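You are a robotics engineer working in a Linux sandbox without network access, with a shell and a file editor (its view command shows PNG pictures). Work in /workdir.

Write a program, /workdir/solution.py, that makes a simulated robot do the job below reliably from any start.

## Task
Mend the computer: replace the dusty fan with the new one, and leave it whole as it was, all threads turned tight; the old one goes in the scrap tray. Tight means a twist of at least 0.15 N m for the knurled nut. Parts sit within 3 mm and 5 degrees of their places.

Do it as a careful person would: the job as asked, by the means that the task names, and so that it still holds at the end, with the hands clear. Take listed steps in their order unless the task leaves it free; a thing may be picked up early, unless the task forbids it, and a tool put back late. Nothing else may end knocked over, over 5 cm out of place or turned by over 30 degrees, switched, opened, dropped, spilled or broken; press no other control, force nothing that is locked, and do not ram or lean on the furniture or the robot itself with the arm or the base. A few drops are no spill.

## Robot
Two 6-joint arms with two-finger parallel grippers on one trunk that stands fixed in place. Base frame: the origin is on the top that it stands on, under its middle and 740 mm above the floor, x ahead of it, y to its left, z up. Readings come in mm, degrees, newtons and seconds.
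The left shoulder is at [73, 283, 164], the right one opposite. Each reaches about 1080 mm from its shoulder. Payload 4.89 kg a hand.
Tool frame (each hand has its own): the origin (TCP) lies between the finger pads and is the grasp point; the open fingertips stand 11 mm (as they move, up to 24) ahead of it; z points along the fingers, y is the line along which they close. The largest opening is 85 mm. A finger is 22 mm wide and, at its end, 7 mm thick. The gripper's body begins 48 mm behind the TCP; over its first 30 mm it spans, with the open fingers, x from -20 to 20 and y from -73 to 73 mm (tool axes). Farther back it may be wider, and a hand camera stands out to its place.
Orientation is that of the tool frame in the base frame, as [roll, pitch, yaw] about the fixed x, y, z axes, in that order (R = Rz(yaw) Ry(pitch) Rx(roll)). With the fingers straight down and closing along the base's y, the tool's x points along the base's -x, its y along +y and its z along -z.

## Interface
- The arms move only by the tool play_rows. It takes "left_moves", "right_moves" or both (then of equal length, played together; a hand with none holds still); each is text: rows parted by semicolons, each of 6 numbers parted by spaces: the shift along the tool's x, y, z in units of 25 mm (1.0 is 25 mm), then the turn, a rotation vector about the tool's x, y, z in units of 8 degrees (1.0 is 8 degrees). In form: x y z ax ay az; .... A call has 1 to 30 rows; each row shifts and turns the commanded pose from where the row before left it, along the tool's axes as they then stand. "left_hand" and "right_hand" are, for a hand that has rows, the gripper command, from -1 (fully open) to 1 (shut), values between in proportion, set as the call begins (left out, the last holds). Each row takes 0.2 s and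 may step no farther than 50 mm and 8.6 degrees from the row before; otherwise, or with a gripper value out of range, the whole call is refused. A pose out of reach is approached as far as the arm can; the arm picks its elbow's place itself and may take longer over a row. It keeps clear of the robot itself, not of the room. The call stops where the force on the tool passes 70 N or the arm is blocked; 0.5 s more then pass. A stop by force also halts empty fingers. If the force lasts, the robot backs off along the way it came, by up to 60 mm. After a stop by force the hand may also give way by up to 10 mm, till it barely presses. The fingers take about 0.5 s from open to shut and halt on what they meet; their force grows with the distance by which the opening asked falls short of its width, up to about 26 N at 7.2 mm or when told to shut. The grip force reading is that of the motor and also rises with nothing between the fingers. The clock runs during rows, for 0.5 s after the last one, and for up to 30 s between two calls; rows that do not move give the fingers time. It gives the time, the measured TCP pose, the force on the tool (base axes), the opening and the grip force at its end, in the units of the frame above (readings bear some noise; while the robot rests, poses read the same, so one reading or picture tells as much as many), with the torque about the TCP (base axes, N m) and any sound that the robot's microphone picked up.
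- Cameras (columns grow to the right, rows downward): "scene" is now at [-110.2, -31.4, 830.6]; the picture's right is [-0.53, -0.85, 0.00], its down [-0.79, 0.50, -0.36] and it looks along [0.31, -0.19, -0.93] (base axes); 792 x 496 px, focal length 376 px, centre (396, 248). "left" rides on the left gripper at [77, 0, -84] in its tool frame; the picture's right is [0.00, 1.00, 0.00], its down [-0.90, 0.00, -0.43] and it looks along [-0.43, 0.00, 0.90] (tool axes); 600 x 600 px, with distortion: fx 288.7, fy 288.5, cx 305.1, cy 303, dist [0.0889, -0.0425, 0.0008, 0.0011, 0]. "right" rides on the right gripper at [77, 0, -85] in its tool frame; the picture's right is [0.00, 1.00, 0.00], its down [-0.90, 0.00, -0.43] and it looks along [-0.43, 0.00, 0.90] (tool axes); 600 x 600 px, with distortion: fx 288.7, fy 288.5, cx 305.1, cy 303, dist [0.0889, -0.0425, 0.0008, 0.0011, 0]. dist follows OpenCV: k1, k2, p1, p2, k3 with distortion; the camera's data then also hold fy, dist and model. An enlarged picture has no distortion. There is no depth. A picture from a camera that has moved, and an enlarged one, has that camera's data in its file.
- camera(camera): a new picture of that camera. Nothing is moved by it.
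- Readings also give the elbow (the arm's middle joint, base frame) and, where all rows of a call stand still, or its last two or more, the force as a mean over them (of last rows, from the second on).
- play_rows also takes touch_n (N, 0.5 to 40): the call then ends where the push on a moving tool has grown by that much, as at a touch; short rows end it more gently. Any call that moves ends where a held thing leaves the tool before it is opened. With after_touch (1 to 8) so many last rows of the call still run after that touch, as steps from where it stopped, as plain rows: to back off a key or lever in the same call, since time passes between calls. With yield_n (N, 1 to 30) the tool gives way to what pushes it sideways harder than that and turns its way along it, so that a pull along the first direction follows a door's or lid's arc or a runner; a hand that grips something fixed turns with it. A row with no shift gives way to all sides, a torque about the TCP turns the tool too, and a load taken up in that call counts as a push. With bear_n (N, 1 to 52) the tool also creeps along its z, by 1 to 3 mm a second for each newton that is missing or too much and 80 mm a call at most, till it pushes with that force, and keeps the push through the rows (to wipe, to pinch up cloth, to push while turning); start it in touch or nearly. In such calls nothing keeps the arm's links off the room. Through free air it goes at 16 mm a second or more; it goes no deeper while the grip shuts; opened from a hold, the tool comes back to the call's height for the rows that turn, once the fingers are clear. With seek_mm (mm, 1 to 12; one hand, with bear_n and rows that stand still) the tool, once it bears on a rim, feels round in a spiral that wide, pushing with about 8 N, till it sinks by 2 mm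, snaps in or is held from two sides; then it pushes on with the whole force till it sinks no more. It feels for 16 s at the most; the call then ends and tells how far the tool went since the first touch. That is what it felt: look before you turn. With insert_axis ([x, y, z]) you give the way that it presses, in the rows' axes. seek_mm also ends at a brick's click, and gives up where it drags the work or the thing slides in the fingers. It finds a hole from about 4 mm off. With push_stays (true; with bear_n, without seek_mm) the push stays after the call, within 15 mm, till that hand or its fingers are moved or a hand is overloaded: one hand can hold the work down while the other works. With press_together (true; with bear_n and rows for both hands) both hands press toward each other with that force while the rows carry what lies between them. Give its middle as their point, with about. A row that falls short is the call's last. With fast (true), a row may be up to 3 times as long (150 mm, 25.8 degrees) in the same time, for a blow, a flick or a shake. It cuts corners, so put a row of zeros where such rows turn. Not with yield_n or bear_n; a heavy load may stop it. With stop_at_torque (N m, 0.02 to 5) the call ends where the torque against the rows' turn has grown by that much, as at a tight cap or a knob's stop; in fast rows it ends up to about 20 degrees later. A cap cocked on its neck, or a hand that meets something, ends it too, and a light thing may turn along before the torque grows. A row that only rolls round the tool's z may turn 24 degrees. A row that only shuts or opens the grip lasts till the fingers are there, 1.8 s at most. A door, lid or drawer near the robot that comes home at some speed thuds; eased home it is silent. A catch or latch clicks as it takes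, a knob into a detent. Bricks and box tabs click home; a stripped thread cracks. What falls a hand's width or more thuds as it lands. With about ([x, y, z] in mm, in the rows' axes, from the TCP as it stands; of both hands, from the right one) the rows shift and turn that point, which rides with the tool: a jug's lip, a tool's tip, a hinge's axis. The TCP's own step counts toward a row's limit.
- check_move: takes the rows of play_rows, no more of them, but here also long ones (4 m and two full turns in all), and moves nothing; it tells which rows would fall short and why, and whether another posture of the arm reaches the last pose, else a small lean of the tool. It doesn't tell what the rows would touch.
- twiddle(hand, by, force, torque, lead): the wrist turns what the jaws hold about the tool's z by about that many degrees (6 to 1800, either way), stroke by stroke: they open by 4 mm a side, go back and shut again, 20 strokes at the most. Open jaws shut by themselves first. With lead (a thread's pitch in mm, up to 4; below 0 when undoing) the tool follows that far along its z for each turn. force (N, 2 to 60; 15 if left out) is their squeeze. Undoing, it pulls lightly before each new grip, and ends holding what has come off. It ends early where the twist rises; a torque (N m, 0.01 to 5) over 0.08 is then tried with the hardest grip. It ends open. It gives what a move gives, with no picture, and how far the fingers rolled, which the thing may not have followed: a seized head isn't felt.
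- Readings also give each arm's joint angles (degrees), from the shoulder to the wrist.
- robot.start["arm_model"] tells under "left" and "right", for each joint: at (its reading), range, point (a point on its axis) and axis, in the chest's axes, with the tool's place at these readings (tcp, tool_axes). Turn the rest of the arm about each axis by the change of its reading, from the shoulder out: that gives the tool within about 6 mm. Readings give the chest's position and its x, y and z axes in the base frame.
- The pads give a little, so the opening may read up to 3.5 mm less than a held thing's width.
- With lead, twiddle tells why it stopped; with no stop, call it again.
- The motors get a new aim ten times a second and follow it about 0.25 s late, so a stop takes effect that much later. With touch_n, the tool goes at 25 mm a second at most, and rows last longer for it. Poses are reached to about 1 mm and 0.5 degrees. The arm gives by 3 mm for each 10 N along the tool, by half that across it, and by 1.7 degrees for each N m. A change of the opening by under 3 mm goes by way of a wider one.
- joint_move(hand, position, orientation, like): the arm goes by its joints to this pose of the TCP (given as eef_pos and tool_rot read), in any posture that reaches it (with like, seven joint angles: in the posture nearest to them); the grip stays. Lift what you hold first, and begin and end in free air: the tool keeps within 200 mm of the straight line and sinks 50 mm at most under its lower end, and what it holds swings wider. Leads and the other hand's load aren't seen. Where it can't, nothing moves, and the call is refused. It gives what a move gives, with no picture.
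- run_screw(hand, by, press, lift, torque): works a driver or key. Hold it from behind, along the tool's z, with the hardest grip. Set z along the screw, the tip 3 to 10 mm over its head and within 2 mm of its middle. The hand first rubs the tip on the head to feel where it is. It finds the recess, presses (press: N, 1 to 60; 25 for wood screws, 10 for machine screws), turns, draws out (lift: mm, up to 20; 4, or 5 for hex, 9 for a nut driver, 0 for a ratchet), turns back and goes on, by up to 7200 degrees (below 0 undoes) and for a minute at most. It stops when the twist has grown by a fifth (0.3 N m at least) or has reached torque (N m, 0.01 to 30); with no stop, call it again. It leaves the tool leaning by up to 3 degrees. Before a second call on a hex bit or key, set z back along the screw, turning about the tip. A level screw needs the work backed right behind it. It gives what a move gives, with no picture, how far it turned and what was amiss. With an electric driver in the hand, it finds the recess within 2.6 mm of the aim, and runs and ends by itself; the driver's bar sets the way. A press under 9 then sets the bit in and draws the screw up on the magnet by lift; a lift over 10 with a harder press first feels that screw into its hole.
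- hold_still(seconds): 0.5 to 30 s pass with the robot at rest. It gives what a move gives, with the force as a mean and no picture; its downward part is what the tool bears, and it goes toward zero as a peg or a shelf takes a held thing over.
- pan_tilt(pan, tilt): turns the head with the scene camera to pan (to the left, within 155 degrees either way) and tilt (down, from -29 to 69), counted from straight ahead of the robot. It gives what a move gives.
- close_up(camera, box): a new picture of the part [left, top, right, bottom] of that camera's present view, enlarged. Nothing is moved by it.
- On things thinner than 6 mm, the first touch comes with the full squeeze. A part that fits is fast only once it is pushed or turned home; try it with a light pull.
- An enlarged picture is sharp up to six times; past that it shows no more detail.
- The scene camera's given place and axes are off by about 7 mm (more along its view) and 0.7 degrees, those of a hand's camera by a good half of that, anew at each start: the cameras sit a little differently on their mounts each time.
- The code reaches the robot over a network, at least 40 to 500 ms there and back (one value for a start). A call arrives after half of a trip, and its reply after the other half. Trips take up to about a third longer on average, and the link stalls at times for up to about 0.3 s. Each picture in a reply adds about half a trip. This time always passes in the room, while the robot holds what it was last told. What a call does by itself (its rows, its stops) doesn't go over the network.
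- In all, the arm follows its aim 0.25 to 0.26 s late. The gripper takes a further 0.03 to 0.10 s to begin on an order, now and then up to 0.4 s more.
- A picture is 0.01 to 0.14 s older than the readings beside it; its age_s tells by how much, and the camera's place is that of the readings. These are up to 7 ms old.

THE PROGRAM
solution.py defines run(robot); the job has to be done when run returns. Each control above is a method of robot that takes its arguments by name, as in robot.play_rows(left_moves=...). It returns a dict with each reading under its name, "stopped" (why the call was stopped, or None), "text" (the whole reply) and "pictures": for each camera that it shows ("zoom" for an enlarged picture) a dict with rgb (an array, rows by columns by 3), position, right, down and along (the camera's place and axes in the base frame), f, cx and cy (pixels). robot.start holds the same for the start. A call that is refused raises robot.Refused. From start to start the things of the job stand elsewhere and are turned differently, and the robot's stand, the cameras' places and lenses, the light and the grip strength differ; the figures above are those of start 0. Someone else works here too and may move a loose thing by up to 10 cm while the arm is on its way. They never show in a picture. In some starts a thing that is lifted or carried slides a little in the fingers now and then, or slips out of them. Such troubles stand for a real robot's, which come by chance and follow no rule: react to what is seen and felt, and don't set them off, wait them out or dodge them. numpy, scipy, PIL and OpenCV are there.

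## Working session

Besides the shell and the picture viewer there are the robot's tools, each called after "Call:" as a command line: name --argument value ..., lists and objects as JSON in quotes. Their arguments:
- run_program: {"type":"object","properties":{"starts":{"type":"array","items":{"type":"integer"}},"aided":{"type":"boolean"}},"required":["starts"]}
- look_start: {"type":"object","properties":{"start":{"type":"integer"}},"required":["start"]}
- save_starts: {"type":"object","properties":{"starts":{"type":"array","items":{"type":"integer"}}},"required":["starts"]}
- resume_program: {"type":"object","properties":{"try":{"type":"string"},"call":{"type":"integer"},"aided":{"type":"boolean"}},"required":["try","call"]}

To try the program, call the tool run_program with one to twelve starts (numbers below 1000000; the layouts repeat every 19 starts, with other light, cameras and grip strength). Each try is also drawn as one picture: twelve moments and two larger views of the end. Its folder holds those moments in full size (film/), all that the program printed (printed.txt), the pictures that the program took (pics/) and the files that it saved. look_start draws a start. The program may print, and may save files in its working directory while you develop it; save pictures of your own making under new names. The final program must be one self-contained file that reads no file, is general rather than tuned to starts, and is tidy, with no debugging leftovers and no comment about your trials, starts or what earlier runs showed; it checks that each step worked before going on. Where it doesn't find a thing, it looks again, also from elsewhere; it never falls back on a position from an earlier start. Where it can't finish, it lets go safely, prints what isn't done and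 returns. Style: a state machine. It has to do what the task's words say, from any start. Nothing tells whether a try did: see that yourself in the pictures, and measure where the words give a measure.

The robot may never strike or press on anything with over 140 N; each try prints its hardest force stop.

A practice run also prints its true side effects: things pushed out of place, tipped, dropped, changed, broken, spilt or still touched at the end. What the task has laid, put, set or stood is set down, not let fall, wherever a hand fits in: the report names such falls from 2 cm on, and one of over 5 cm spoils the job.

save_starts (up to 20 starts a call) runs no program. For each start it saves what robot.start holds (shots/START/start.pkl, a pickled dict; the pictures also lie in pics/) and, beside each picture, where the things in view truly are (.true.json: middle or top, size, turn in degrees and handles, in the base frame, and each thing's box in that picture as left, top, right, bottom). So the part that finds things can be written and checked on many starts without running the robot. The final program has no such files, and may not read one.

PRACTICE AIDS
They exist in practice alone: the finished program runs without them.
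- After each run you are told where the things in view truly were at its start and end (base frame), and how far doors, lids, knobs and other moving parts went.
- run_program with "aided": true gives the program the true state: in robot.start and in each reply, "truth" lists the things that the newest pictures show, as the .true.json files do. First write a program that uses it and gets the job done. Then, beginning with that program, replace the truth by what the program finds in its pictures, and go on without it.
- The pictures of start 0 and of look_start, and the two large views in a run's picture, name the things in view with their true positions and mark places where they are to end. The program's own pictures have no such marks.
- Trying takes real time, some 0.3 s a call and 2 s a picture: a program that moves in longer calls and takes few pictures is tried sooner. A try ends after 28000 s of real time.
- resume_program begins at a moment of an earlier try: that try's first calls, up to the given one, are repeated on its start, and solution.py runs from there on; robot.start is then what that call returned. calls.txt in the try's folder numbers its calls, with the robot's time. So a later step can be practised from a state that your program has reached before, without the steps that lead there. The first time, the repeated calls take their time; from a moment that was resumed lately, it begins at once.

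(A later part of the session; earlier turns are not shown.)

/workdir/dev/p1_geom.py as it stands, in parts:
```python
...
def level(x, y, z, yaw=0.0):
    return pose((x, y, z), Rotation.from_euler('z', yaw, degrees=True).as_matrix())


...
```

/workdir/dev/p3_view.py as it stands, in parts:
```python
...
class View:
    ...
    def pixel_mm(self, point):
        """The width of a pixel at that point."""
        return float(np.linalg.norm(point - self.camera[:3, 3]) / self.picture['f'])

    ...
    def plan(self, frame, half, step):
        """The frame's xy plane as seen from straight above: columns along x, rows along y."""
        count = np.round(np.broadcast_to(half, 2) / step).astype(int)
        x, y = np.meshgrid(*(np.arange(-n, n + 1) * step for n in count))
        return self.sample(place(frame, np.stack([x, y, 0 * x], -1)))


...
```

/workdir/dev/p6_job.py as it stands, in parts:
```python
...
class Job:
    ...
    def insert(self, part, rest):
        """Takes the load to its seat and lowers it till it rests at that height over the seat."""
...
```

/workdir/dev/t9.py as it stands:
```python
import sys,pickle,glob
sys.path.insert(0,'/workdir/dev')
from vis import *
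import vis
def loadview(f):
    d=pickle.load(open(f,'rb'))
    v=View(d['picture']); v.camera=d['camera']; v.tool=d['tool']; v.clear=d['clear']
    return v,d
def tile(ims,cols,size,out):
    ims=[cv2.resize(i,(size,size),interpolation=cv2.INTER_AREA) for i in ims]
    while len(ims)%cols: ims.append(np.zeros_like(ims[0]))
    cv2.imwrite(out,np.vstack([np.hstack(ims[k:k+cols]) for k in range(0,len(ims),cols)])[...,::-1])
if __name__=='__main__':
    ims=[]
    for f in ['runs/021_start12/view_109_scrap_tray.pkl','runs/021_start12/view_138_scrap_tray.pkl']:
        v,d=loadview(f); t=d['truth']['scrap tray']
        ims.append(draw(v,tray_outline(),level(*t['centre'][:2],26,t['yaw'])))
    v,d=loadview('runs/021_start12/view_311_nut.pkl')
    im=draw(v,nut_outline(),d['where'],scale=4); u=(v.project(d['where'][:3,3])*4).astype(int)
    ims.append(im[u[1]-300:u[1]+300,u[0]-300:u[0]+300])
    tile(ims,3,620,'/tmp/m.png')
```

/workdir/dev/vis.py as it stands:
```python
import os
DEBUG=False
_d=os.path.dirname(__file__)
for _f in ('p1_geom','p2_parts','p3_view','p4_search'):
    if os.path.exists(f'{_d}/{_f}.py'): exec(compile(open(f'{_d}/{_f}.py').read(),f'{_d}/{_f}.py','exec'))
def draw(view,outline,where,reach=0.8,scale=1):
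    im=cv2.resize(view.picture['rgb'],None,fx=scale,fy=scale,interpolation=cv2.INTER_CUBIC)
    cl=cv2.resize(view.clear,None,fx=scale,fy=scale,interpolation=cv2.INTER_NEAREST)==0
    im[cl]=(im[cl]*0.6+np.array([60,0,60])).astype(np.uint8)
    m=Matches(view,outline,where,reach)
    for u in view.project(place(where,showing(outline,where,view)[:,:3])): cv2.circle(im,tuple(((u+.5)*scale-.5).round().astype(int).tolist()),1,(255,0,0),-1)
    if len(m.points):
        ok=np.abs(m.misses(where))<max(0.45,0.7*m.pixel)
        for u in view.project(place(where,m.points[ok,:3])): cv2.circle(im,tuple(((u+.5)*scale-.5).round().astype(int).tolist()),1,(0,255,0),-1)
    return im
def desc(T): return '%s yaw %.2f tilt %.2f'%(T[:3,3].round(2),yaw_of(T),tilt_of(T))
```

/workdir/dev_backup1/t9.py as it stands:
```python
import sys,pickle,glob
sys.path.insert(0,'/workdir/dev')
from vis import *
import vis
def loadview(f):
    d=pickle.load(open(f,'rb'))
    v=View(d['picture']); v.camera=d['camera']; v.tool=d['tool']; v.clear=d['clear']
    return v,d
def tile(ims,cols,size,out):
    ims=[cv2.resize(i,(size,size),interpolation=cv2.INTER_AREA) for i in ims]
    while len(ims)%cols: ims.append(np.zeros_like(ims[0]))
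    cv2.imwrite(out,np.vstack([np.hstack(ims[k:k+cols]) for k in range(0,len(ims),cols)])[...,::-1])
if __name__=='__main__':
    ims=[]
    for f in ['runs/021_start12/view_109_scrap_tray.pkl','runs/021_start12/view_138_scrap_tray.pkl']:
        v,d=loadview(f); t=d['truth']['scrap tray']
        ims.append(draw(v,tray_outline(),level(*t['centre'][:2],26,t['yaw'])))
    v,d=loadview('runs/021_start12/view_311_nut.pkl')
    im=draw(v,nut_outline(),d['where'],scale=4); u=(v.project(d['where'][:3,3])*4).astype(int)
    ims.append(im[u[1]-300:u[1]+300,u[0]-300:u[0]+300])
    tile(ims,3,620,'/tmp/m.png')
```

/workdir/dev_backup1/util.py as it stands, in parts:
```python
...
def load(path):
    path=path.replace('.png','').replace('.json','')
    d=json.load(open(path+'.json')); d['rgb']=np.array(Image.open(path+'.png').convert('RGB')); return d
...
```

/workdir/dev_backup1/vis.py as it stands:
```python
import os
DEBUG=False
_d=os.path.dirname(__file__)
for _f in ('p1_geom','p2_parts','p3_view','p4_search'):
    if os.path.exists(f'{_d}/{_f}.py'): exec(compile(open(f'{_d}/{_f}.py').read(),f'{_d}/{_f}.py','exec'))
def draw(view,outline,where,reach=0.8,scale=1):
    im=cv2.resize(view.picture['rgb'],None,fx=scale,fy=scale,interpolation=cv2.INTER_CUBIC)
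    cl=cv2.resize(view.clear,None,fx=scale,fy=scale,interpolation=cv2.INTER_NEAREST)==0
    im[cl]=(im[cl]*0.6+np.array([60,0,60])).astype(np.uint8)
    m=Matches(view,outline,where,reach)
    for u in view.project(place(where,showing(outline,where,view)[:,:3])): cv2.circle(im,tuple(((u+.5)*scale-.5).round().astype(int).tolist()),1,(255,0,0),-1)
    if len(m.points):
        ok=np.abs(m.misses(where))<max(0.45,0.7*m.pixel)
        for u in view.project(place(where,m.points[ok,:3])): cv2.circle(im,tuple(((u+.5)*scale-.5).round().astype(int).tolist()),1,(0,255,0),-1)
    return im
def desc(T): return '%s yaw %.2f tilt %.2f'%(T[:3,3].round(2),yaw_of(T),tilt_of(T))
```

View /tmp/m.png

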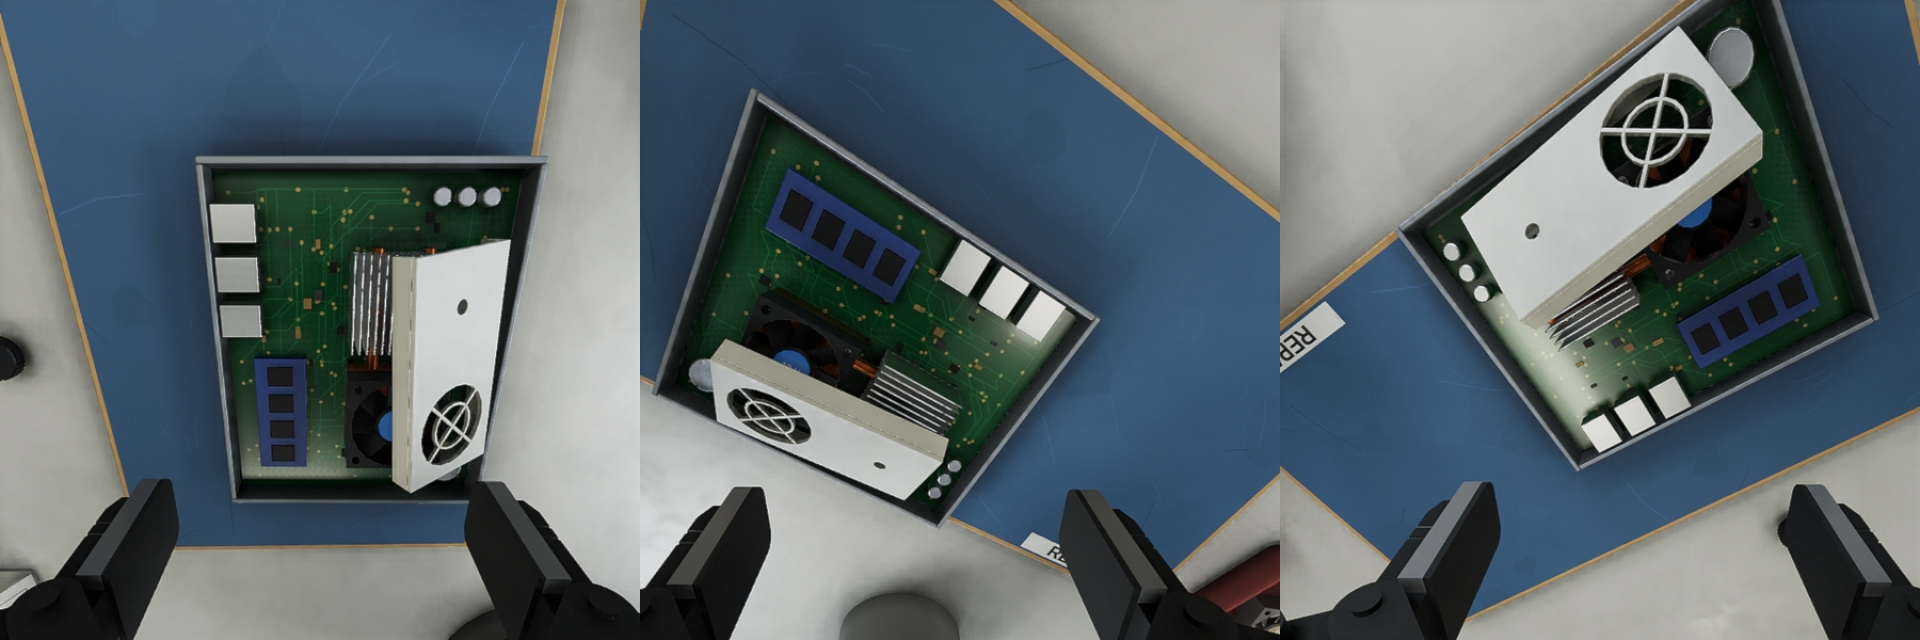

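```bash
cd /workdir; for r in 129 131; do n=$(grep -n "seek_mm" runs/027_start$r/printed.txt | head -1 | cut -d: -f1); sed -n "$((n-20)),$((n+3))p" runs/027_start$r/printed.txt | grep -v "tint\|close_up" | cut -c1-200; echo; done; n=$(grep -n "nut sticks" runs/027_start125/printed.txt | head -1 | cut -d: -f1); sed -n "$((n-5)),$((n))p" runs/027_start125/printed.txt | cut -c1-200
python3 - <<'E'
import re,glob,collections,numpy as np
S=collections.defaultdict(list); T=collections.defaultdict(list)
for f in sorted(glob.glob('/workdir/runs/027*/printed.txt')):
    t=None
    for l in open(f):
        m=re.match(r'\s+tint (.*?) (\S+) (\S+) (\S+) share',l)
        if m: t=np.array(m.groups()[1:],float); continue
        m=re.match(r'\s+see (.*) (ok|NO): \[([^\]]*)\].*share (\S+) n (\d+)(.*)\| true \[([^\]]*)\]',l)
        if m:
            p=np.array(m.group(3).split(),float); tr=np.array(m.group(7).split(','),float)
            good=np.hypot(*(p-tr)[:2])<(25 if m.group(1)=='computer' else 6)
            S[m.group(1),m.group(2),bool(good)].append(float(m.group(4)))
            if good and t is not None and m.group(2)=='ok':
                r,g,b=t; T[m.group(1)].append({'nut':np.ptp(t),'duct':np.ptp(t),'new fan':b-r,'dusty fan':b-r,'scrap tray':r-max(g,b),'computer':g-r}[m.group(1)])
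            t=None
for k in sorted(S): print(k,len(S[k]),np.percentile(S[k],(0,2,10,50,100)).round(2))
for k in T: print(k,np.percentile(T[k],(0,2,50,98,100)).round(3))
E
```

```text
      #188 t=317 rows2  -> [443.1, -83.6, 22.9] [-180.0, -0.2, -90.8] F[0.3, -0.4, -0.3] Tz-0.03 gap 71.9 j6 130 
      #189 t=318 rows2  -> [444.2, -82.7, 21.6] [-180.0, -0.2, -90.8] F[-0.2, -0.3, -0.6] Tz0.00 gap 71.9 j6 130 
      #190 t=319 rows2  -> [443.8, -83.3, 22.2] [-180.0, -0.2, -90.8] F[-1.2, 0.7, -0.4] Tz-0.01 gap 71.9 j6 130 
      #191 t=320 rows3 {'left_hand': 1.0} -> [443.8, -83.3, 22.6] [179.9, -0.2, -90.8] F[-0.7, -0.4, -0.2] Tz-0.02 gap 56.6 j6 130 
      #192 t=326 rows25  -> [195.6, 33.8, 93.5] [179.9, -0.2, -90.7] F[-0.3, 0.7, 0.3] Tz0.01 gap 56.6 j6 141 
    see duct ok: [195.7  33.7  85. ] yaw -90.8 tilt 0.1 share 0.88 n 138 held [ 0.1  0.1 -8.5  0.   0.1 -0.1] | true [196.0, 33.0, 78.0] -91.0 tilt 0
    see computer ok: [195.3  33.3  53.4] yaw -90.7 tilt 0.0 share 0.96 n 225 | true [213.0, 31.0, 37.0] -90.0 tilt 0
      #194 t=327 rows4 {'touch_n': 6} -> [196.5, 33.8, 80.6] [-180.0, -0.2, -90.8] F[-1.0, -0.7, 0.3] Tz-0.02 gap 56.6 j6 141 
    see duct ok: [196.6  33.7  72.1] yaw -90.9 tilt 0.2 share 0.89 n 137 held [ 0.1  0.1 -8.5  0.1  0.  -0.1] | true [197.0, 34.0, 65.0] -91.0 tilt 0
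    see computer ok: [195.5  33.4  53.6] yaw -90.8 tilt 0.0 share 0.92 n 222 | true [213.0, 31.0, 37.0] -90.0 tilt 0
      #196 t=329 rows2  -> [195.4, 34.0, 79.2] [-180.0, -0.2, -90.7] F[0.6, 0.1, -0.1] Tz0.01 gap 56.6 j6 141 
      #197 t=330 rows2  -> [195.4, 33.1, 79.4] [-180.0, -0.2, -90.7] F[-0.2, -0.9, -0.1] Tz0.01 gap 56.6 j6 141 
      #198 t=331 rows10 {'touch_n': 6} -> [195.7, 33.5, 72.5] [179.9, -0.2, -90.7] F[-0.5, -0.3, 1.0] Tz0.00 gap 56.6 j6 141 ['stopped in row 6 (left hand): the force on the tool changed by as much as
      #199 t=332 rows7 {'touch_n': 6} -> [195.7, 33.4, 72.3] [179.9, -0.2, -90.7] F[0.6, -0.3, -1.0] Tz-0.01 gap 56.6 j6 141 ['stopped in row 3 (left hand): the force on the tool changed by as much as
      #200 t=339 rows3 {'bear_n': 8, 'seek_mm': 4} -> [195.9, 32.2, 61.6] [-180.0, -0.3, -91.1] F[0.0, 0.1, -0.4] Tz0.02 gap 56.6 j6 140 ['the left tool went since the first touch: [0.3, -1.2, 0.1]', 
      #201 t=340 rows3 {'left_hand': -0.6941176470588235} -> [195.8, 32.2, 61.6] [180.0, -0.4, -91.1] F[1.1, -0.5, 0.0] Tz-0.04 gap 71.5 j6 140 
      #202 t=342 rows7  -> [195.7, 33.3, 148.6] [-179.9, 0.0, -91.1] F[-0.2, -0.5, -0.2] Tz0.00 gap 71.5 j6 140 

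      #187 t=307 rows2  -> [448.2, -79.8, 22.4] [179.9, -0.3, -89.7] F[0.5, 0.0, 0.2] Tz-0.04 gap 72.0 j6 130 
      #188 t=308 rows3 {'left_hand': 1.0} -> [448.2, -79.7, 22.6] [179.8, -0.3, -89.7] F[-0.8, -0.1, 0.4] Tz0.00 gap 56.7 j6 130 
      #189 t=314 rows25  -> [195.8, 33.1, 94.9] [179.6, -0.5, -90.1] F[-0.4, -0.3, -0.1] Tz0.00 gap 56.7 j6 141 
    see duct ok: [195.7  33.4  86.7] yaw -90.0 tilt 0.5 share 0.90 n 135 held [-0.3 -0.1 -8.2  0.   0.1  0.1] | true [196.0, 33.0, 79.0] -90.0 tilt 0
    see computer ok: [195.5  33.   53.7] yaw -90.0 tilt 0.0 share 0.96 n 231 | true [213.0, 30.0, 37.0] -90.0 tilt 0
      #191 t=316 rows4 {'touch_n': 6} -> [195.1, 32.4, 80.4] [179.6, -0.5, -90.2] F[0.9, 0.4, -0.7] Tz-0.02 gap 56.7 j6 141 
    see duct ok: [194.9  32.2  72.4] yaw -90.1 tilt 0.2 share 0.94 n 135 held [ 0.1 -0.1 -8.   0.2  0.3  0.1] | true [195.0, 33.0, 65.0] -90.0 tilt 0
    see computer ok: [195.4  32.8  53.9] yaw -90.1 tilt 0.0 share 0.94 n 223 | true [213.0, 30.0, 37.0] -90.0 tilt 0
      #193 t=317 rows2  -> [195.3, 33.5, 79.4] [179.6, -0.4, -90.2] F[1.1, 0.6, 0.0] Tz0.01 gap 56.7 j6 141 
      #194 t=318 rows2  -> [195.3, 33.5, 79.3] [179.6, -0.4, -90.2] F[0.5, 0.3, -0.6] Tz0.02 gap 56.7 j6 141 
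      #195 t=319 rows2  -> [196.1, 32.4, 79.0] [179.6, -0.4, -90.2] F[0.1, -0.3, -0.9] Tz-0.02 gap 56.7 j6 141 
      #196 t=320 rows2  -> [196.0, 33.0, 78.6] [179.6, -0.4, -90.2] F[0.4, 0.0, -0.7] Tz0.01 gap 56.7 j6 141 
      #197 t=322 rows10 {'touch_n': 6} -> [196.6, 32.7, 72.7] [179.6, -0.4, -90.1] F[1.0, -0.7, 0.0] Tz0.02 gap 56.7 j6 141 ['stopped in row 5 (left hand): the force on the tool changed by as much as 
      #198 t=323 rows7 {'touch_n': 6} -> [196.5, 32.7, 72.6] [179.6, -0.4, -90.2] F[-0.6, 0.2, 1.0] Tz-0.02 gap 56.7 j6 141 ['stopped in row 2 (left hand): the force on the tool changed by as much as 
      #199 t=329 rows3 {'bear_n': 8, 'seek_mm': 4} -> [194.3, 33.3, 61.7] [-179.9, -0.7, -90.1] F[0.6, 0.3, 0.1] Tz0.01 gap 56.7 j6 141 ['the left tool went since the first touch: [-2.1, 0.6, 0.1]', '
      #200 t=331 rows3 {'left_hand': -0.6941176470588235} -> [194.3, 33.3, 61.7] [-179.9, -0.7, -90.1] F[0.5, -0.1, 0.5] Tz-0.01 gap 72.2 j6 141 
      #201 t=333 rows7  -> [195.1, 33.5, 148.2] [179.8, -0.1, -90.1] F[0.7, -0.1, 0.2] Tz0.02 gap 72.2 j6 141 

      #117 t=189 rows2  -> [385.9, 118.1, 29.6] [176.4, -21.0, 176.2] F[-0.1, -0.5, -0.7] Tz0.00 gap 42.0 j6 18 
      #118 t=190 rows2  -> [385.3, 118.3, 29.8] [176.5, -21.0, 176.2] F[0.9, 0.4, 0.5] Tz0.00 gap 42.0 j6 18 
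      #119 t=191 rows3 {'left_hand': 1.0} -> [385.5, 118.2, 30.7] [176.6, -21.0, 176.2] F[0.9, -0.3, 2.5] Tz0.04 gap 25.1 j6 18 
      #120 t=192 rows5 {'touch_n': 4} -> [385.3, 118.5, 30.9] [176.5, -21.0, 176.2] F[0.8, 0.9, 0.7] Tz0.02 gap 25.1 j6 18 ['stopped in row 2 (left hand): the force on the tool changed by as much as w
      #121 t=194 rows3 {'left_hand': 0.0117647058823529} -> [385.3, 118.5, 30.8] [176.5, -21.0, 176.2] F[-0.3, -0.3, 0.2] Tz-0.01 gap 41.5 j6 18 
Trying to put the nut aside: the nut sticks.
('computer', 'ok', True) 490 [0.8  0.83 0.88 0.94 1.  ]
('duct', 'NO', False) 311 [0.   0.   0.   0.33 0.6 ]
('duct', 'NO', True) 35 [0.18 0.21 0.34 0.37 0.56]
('duct', 'ok', True) 122 [0.86 0.88 0.89 0.96 1.  ]
('dusty fan', 'ok', True) 60 [0.75 0.95 0.97 0.98 1.  ]
('new fan', 'NO', False) 5 [0.13 0.13 0.15 0.2  0.3 ]
('new fan', 'NO', True) 7 [0.32 0.33 0.37 0.44 0.56]
('new fan', 'ok', False) 6 [0.71 0.71 0.72 0.8  0.86]
('new fan', 'ok', True) 82 [0.7  0.73 0.85 0.96 1.  ]
('nut', 'ok', True) 320 [0.82 0.88 0.92 0.97 1.  ]
('scrap tray', 'NO', False) 5 [0.   0.02 0.09 0.24 0.29]
('scrap tray', 'NO', True) 2 [0.38 0.38 0.39 0.42 0.45]
('scrap tray', 'ok', False) 3 [0.64 0.64 0.65 0.69 0.7 ]
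('scrap tray', 'ok', True) 45 [0.55 0.58 0.62 0.79 1.  ]
new fan [0.215 0.246 0.343 0.385 0.388]
computer [-0.001  0.01   0.169  0.243  0.283]
nut [0.001 0.005 0.037 0.094 0.095]
duct [0.002 0.003 0.015 0.056 0.058]
scrap tray [0.106 0.149 0.233 0.298 0.301]
dusty fan [-0.14  -0.139 -0.094 -0.076 -0.075]
```

```bash
cd /workdir; ls runs/022_start10*/fallen* | sed 's/_[0-9]*_/_/' | sort | uniq -c; cat > dev/t21.py <<'E'
import sys,time; sys.path.insert(0,'/workdir/dev')
from t9 import *
def flip(t,h): return level(t['centre'][0],t['centre'][1],t['centre'][2]+h/2,t['yaw'])
ims=[]
fs=[f for f in sorted(glob.glob('runs/022_start10*/fallen*new_fan.pkl')) if pickle.load(open(f,'rb'))['truth']['fan']['tilt']>170][:3]
print(fs)
for f in fs:
    v,d=loadview(f); w=flip(d['truth']['fan'],15)
    im=np.clip((v.plan(w,35,0.125)[0]/255)**0.5*255,0,255).astype(np.uint8); ims.append(im)
for f in sorted(glob.glob('runs/025_start112/fallen_357*nut.pkl')):
    v,d=loadview(f); w=flip(d['truth']['knurled nut'],14)
    im=np.clip((v.plan(w,20,0.07)[0]/255)**0.5*255,0,255).astype(np.uint8); ims.append(im)
tile(ims,3,560,'/tmp/m.png')
E
python3 dev/t21.py
```

```text
      2 runs/022_start100/fallen_duct.pkl
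      7 runs/022_start100/fallen_dusty_fan.pkl
      2 runs/022_start100/fallen_nut.pkl
      1 runs/022_start101/fallen_duct.pkl
      1 runs/022_start101/fallen_dusty_fan.pkl
     21 runs/022_start101/fallen_new_fan.pkl
      7 runs/022_start101/fallen_nut.pkl
      2 runs/022_start102/fallen_duct.pkl
      1 runs/022_start102/fallen_dusty_fan.pkl
      1 runs/022_start102/fallen_new_fan.pkl
      6 runs/022_start102/fallen_nut.pkl
      7 runs/022_start103/fallen_duct.pkl
['runs/022_start101/fallen_284_new_fan.pkl', 'runs/022_start101/fallen_286_new_fan.pkl', 'runs/022_start101/fallen_288_new_fan.pkl']
```

View /tmp/m.png

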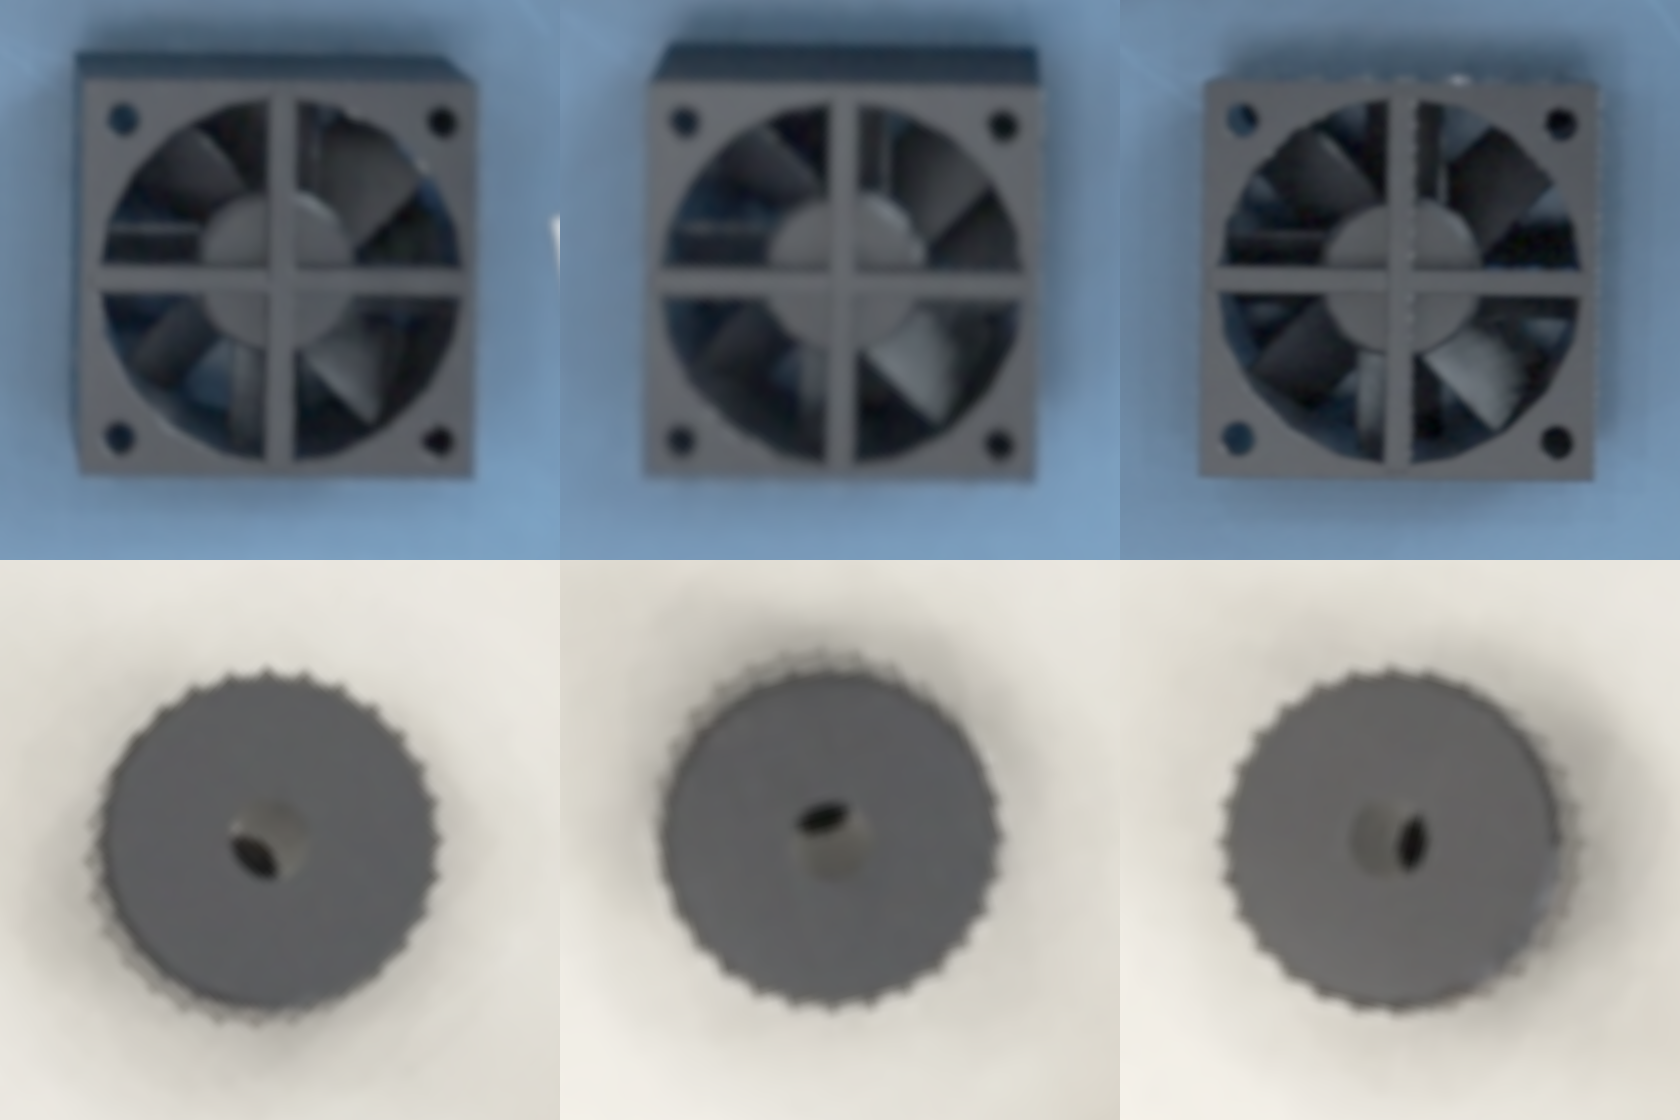

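```bash
cd /workdir; cat > dev/t21.py <<'E'
import sys,time; sys.path.insert(0,'/workdir/dev')
from t9 import *
ims=[]
for g in ('runs/025_start112/fallen_390*nut.pkl','runs/025_start117/fallen_386*nut.pkl','runs/026_start102/fallen_*nut.pkl'):
  fs=[f for f in sorted(glob.glob(g)) if pickle.load(open(f,'rb'))['truth']['knurled nut']['tilt']>50][:3]
  for f in fs:
    v,d=loadview(f); t=d['truth']['knurled nut']; w=level(*t['centre'][:2],t['centre'][2]+(7 if t['tilt']>170 else 0))
    im=np.clip((v.plan(w,20,0.1)[0]/255)**0.5*255,0,255).astype(np.uint8); ims.append(im); print(f,t, (v.camera[:3,3]-w[:3,3]).round(), v.picture['rgb'].shape, v.pixel_mm(w[:3,3]))
tile(ims,3,400,'/tmp/m.png')
E
python3 dev/t21.py
```

```text
runs/025_start112/fallen_3900_nut.pkl {'name': 'knurled nut', 'centre': [251.0, 6.0, 28.0], 'size': [25.0, 25.0, 14.0], 'yaw': 41.0, 'tilt': 180, 'foot_top_z': [21.0, 35.0]} [-40.  38. 211.] (600, 600, 3) 0.4153832696787536
runs/025_start112/fallen_3901_nut.pkl {'name': 'knurled nut', 'centre': [251.0, 6.0, 28.0], 'size': [25.0, 25.0, 14.0], 'yaw': 41.0, 'tilt': 180, 'foot_top_z': [21.0, 35.0]} [ -8. -51. 211.] (600, 600, 3) 0.34775812858360367
runs/025_start112/fallen_3902_nut.pkl {'name': 'knurled nut', 'centre': [251.0, 6.0, 28.0], 'size': [25.0, 25.0, 14.0], 'yaw': 41.0, 'tilt': 180, 'foot_top_z': [21.0, 35.0]} [ 54.  22. 211.] (600, 600, 3) 0.3951630828236205
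runs/025_start117/fallen_3860_nut.pkl {'name': 'knurled nut', 'centre': [308.0, 11.0, 23.0], 'size': [25.0, 25.0, 14.0], 'yaw': 66.0, 'tilt': 90, 'foot_top_z': [6.0, 39.0]} [-48.  58. 219.] (600, 600, 3) 0.3690387325710662
runs/025_start117/fallen_3861_nut.pkl {'name': 'knurled nut', 'centre': [308.0, 11.0, 23.0], 'size': [25.0, 25.0, 14.0], 'yaw': 66.0, 'tilt': 90, 'foot_top_z': [6.0, 39.0]} [-90. -35. 219.] (600, 600, 3) 0.45423797819986156
runs/025_start117/fallen_3862_nut.pkl {'name': 'knurled nut', 'centre': [308.0, 11.0, 23.0], 'size': [25.0, 25.0, 14.0], 'yaw': 66.0, 'tilt': 90, 'foot_top_z': [6.0, 39.0]} [ 13. -25. 219.] (600, 600, 3) 0.39439126862152357
runs/026_start102/fallen_1220_nut.pkl {'name': 'knurled nut', 'centre': [236.0, 114.0, 35.0], 'size': [25.0, 25.0, 14.0], 'yaw': -64.0, 'tilt': 123, 'foot_top_z': [16.0, 54.0]} [ 57. -65. 200.] (600, 600, 3) 0.37970000803276993
runs/026_start102/fallen_1221_nut.pkl {'name': 'knurled nut', 'centre': [236.0, 114.0, 35.0], 'size': [25.0, 25.0, 14.0], 'yaw': -64.0, 'tilt': 123, 'foot_top_z': [16.0, 54.0]} [ 84.  26. 201.] (600, 600, 3) 0.43717476142729667
runs/026_start102/fallen_1222_nut.pkl {'name': 'knurled nut', 'centre': [236.0, 114.0, 35.0], 'size': [25.0, 25.0, 14.0], 'yaw': -64.0, 'tilt': 123, 'foot_top_z': [16.0, 54.0]} [ -9.   5. 200.] (600, 600, 3) 0.34629486224746864
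```

View /tmp/m.png

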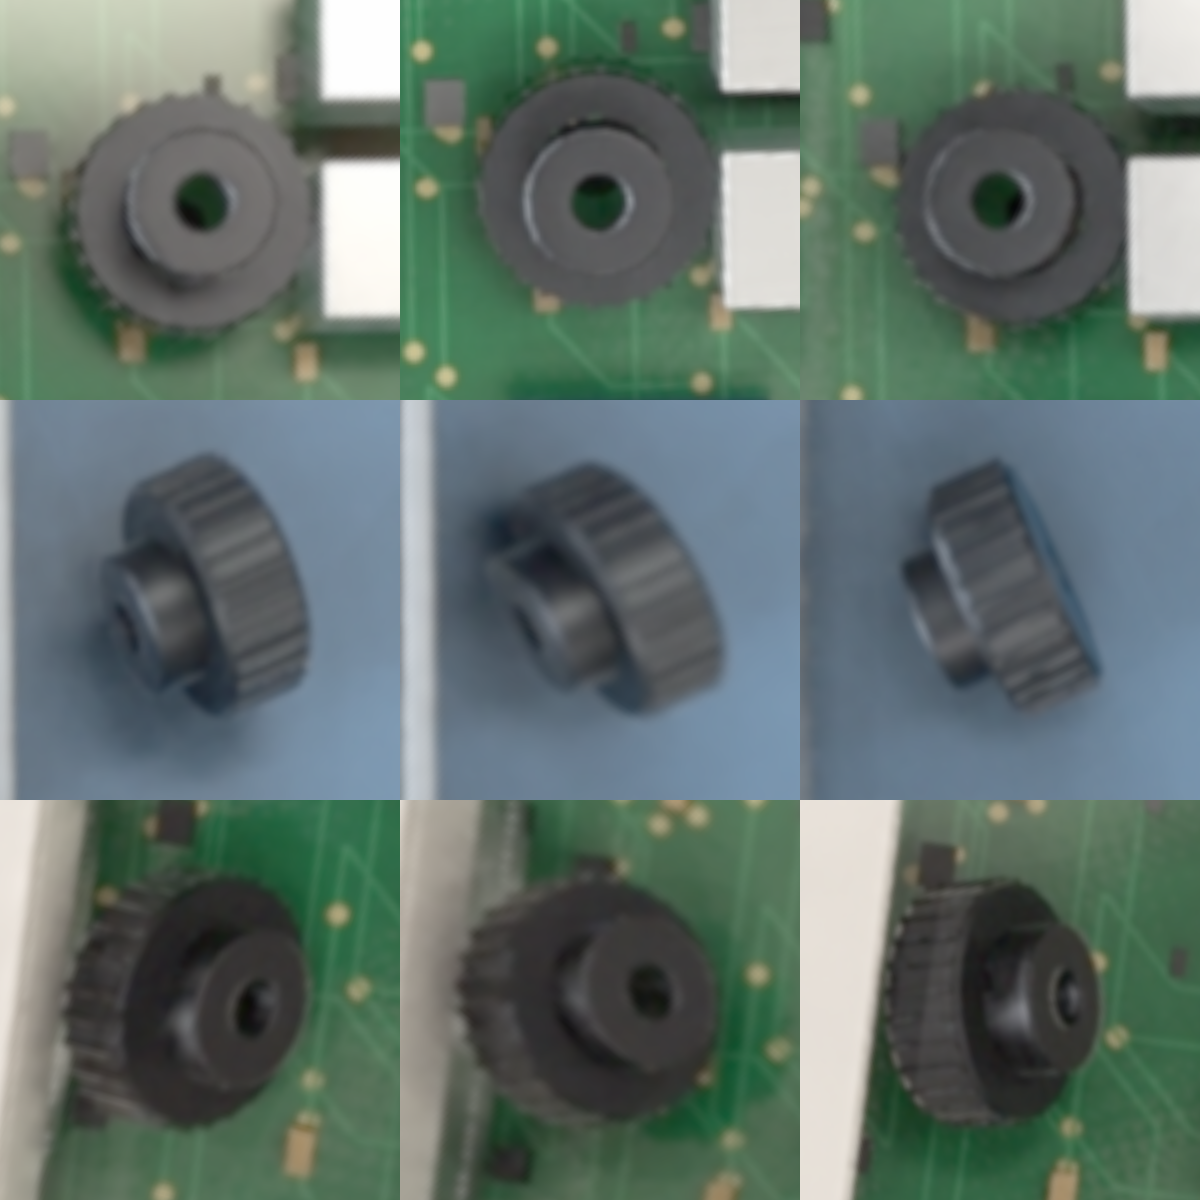

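```bash
cd /workdir; cp -r dev dev_backup2; for d in runs/*/; do n=$(ls $d | grep -c "^view_"); [ $n -gt 30 ] && echo $d $n; done; du -sh runs; df -h . | tail -1; nproc
```

```text
runs/021_start12/ 34
runs/022_start101/ 56
runs/025_start102/ 37
3.8G	runs
/dev/vda        252G  5.3G   76G   7% /
2
```

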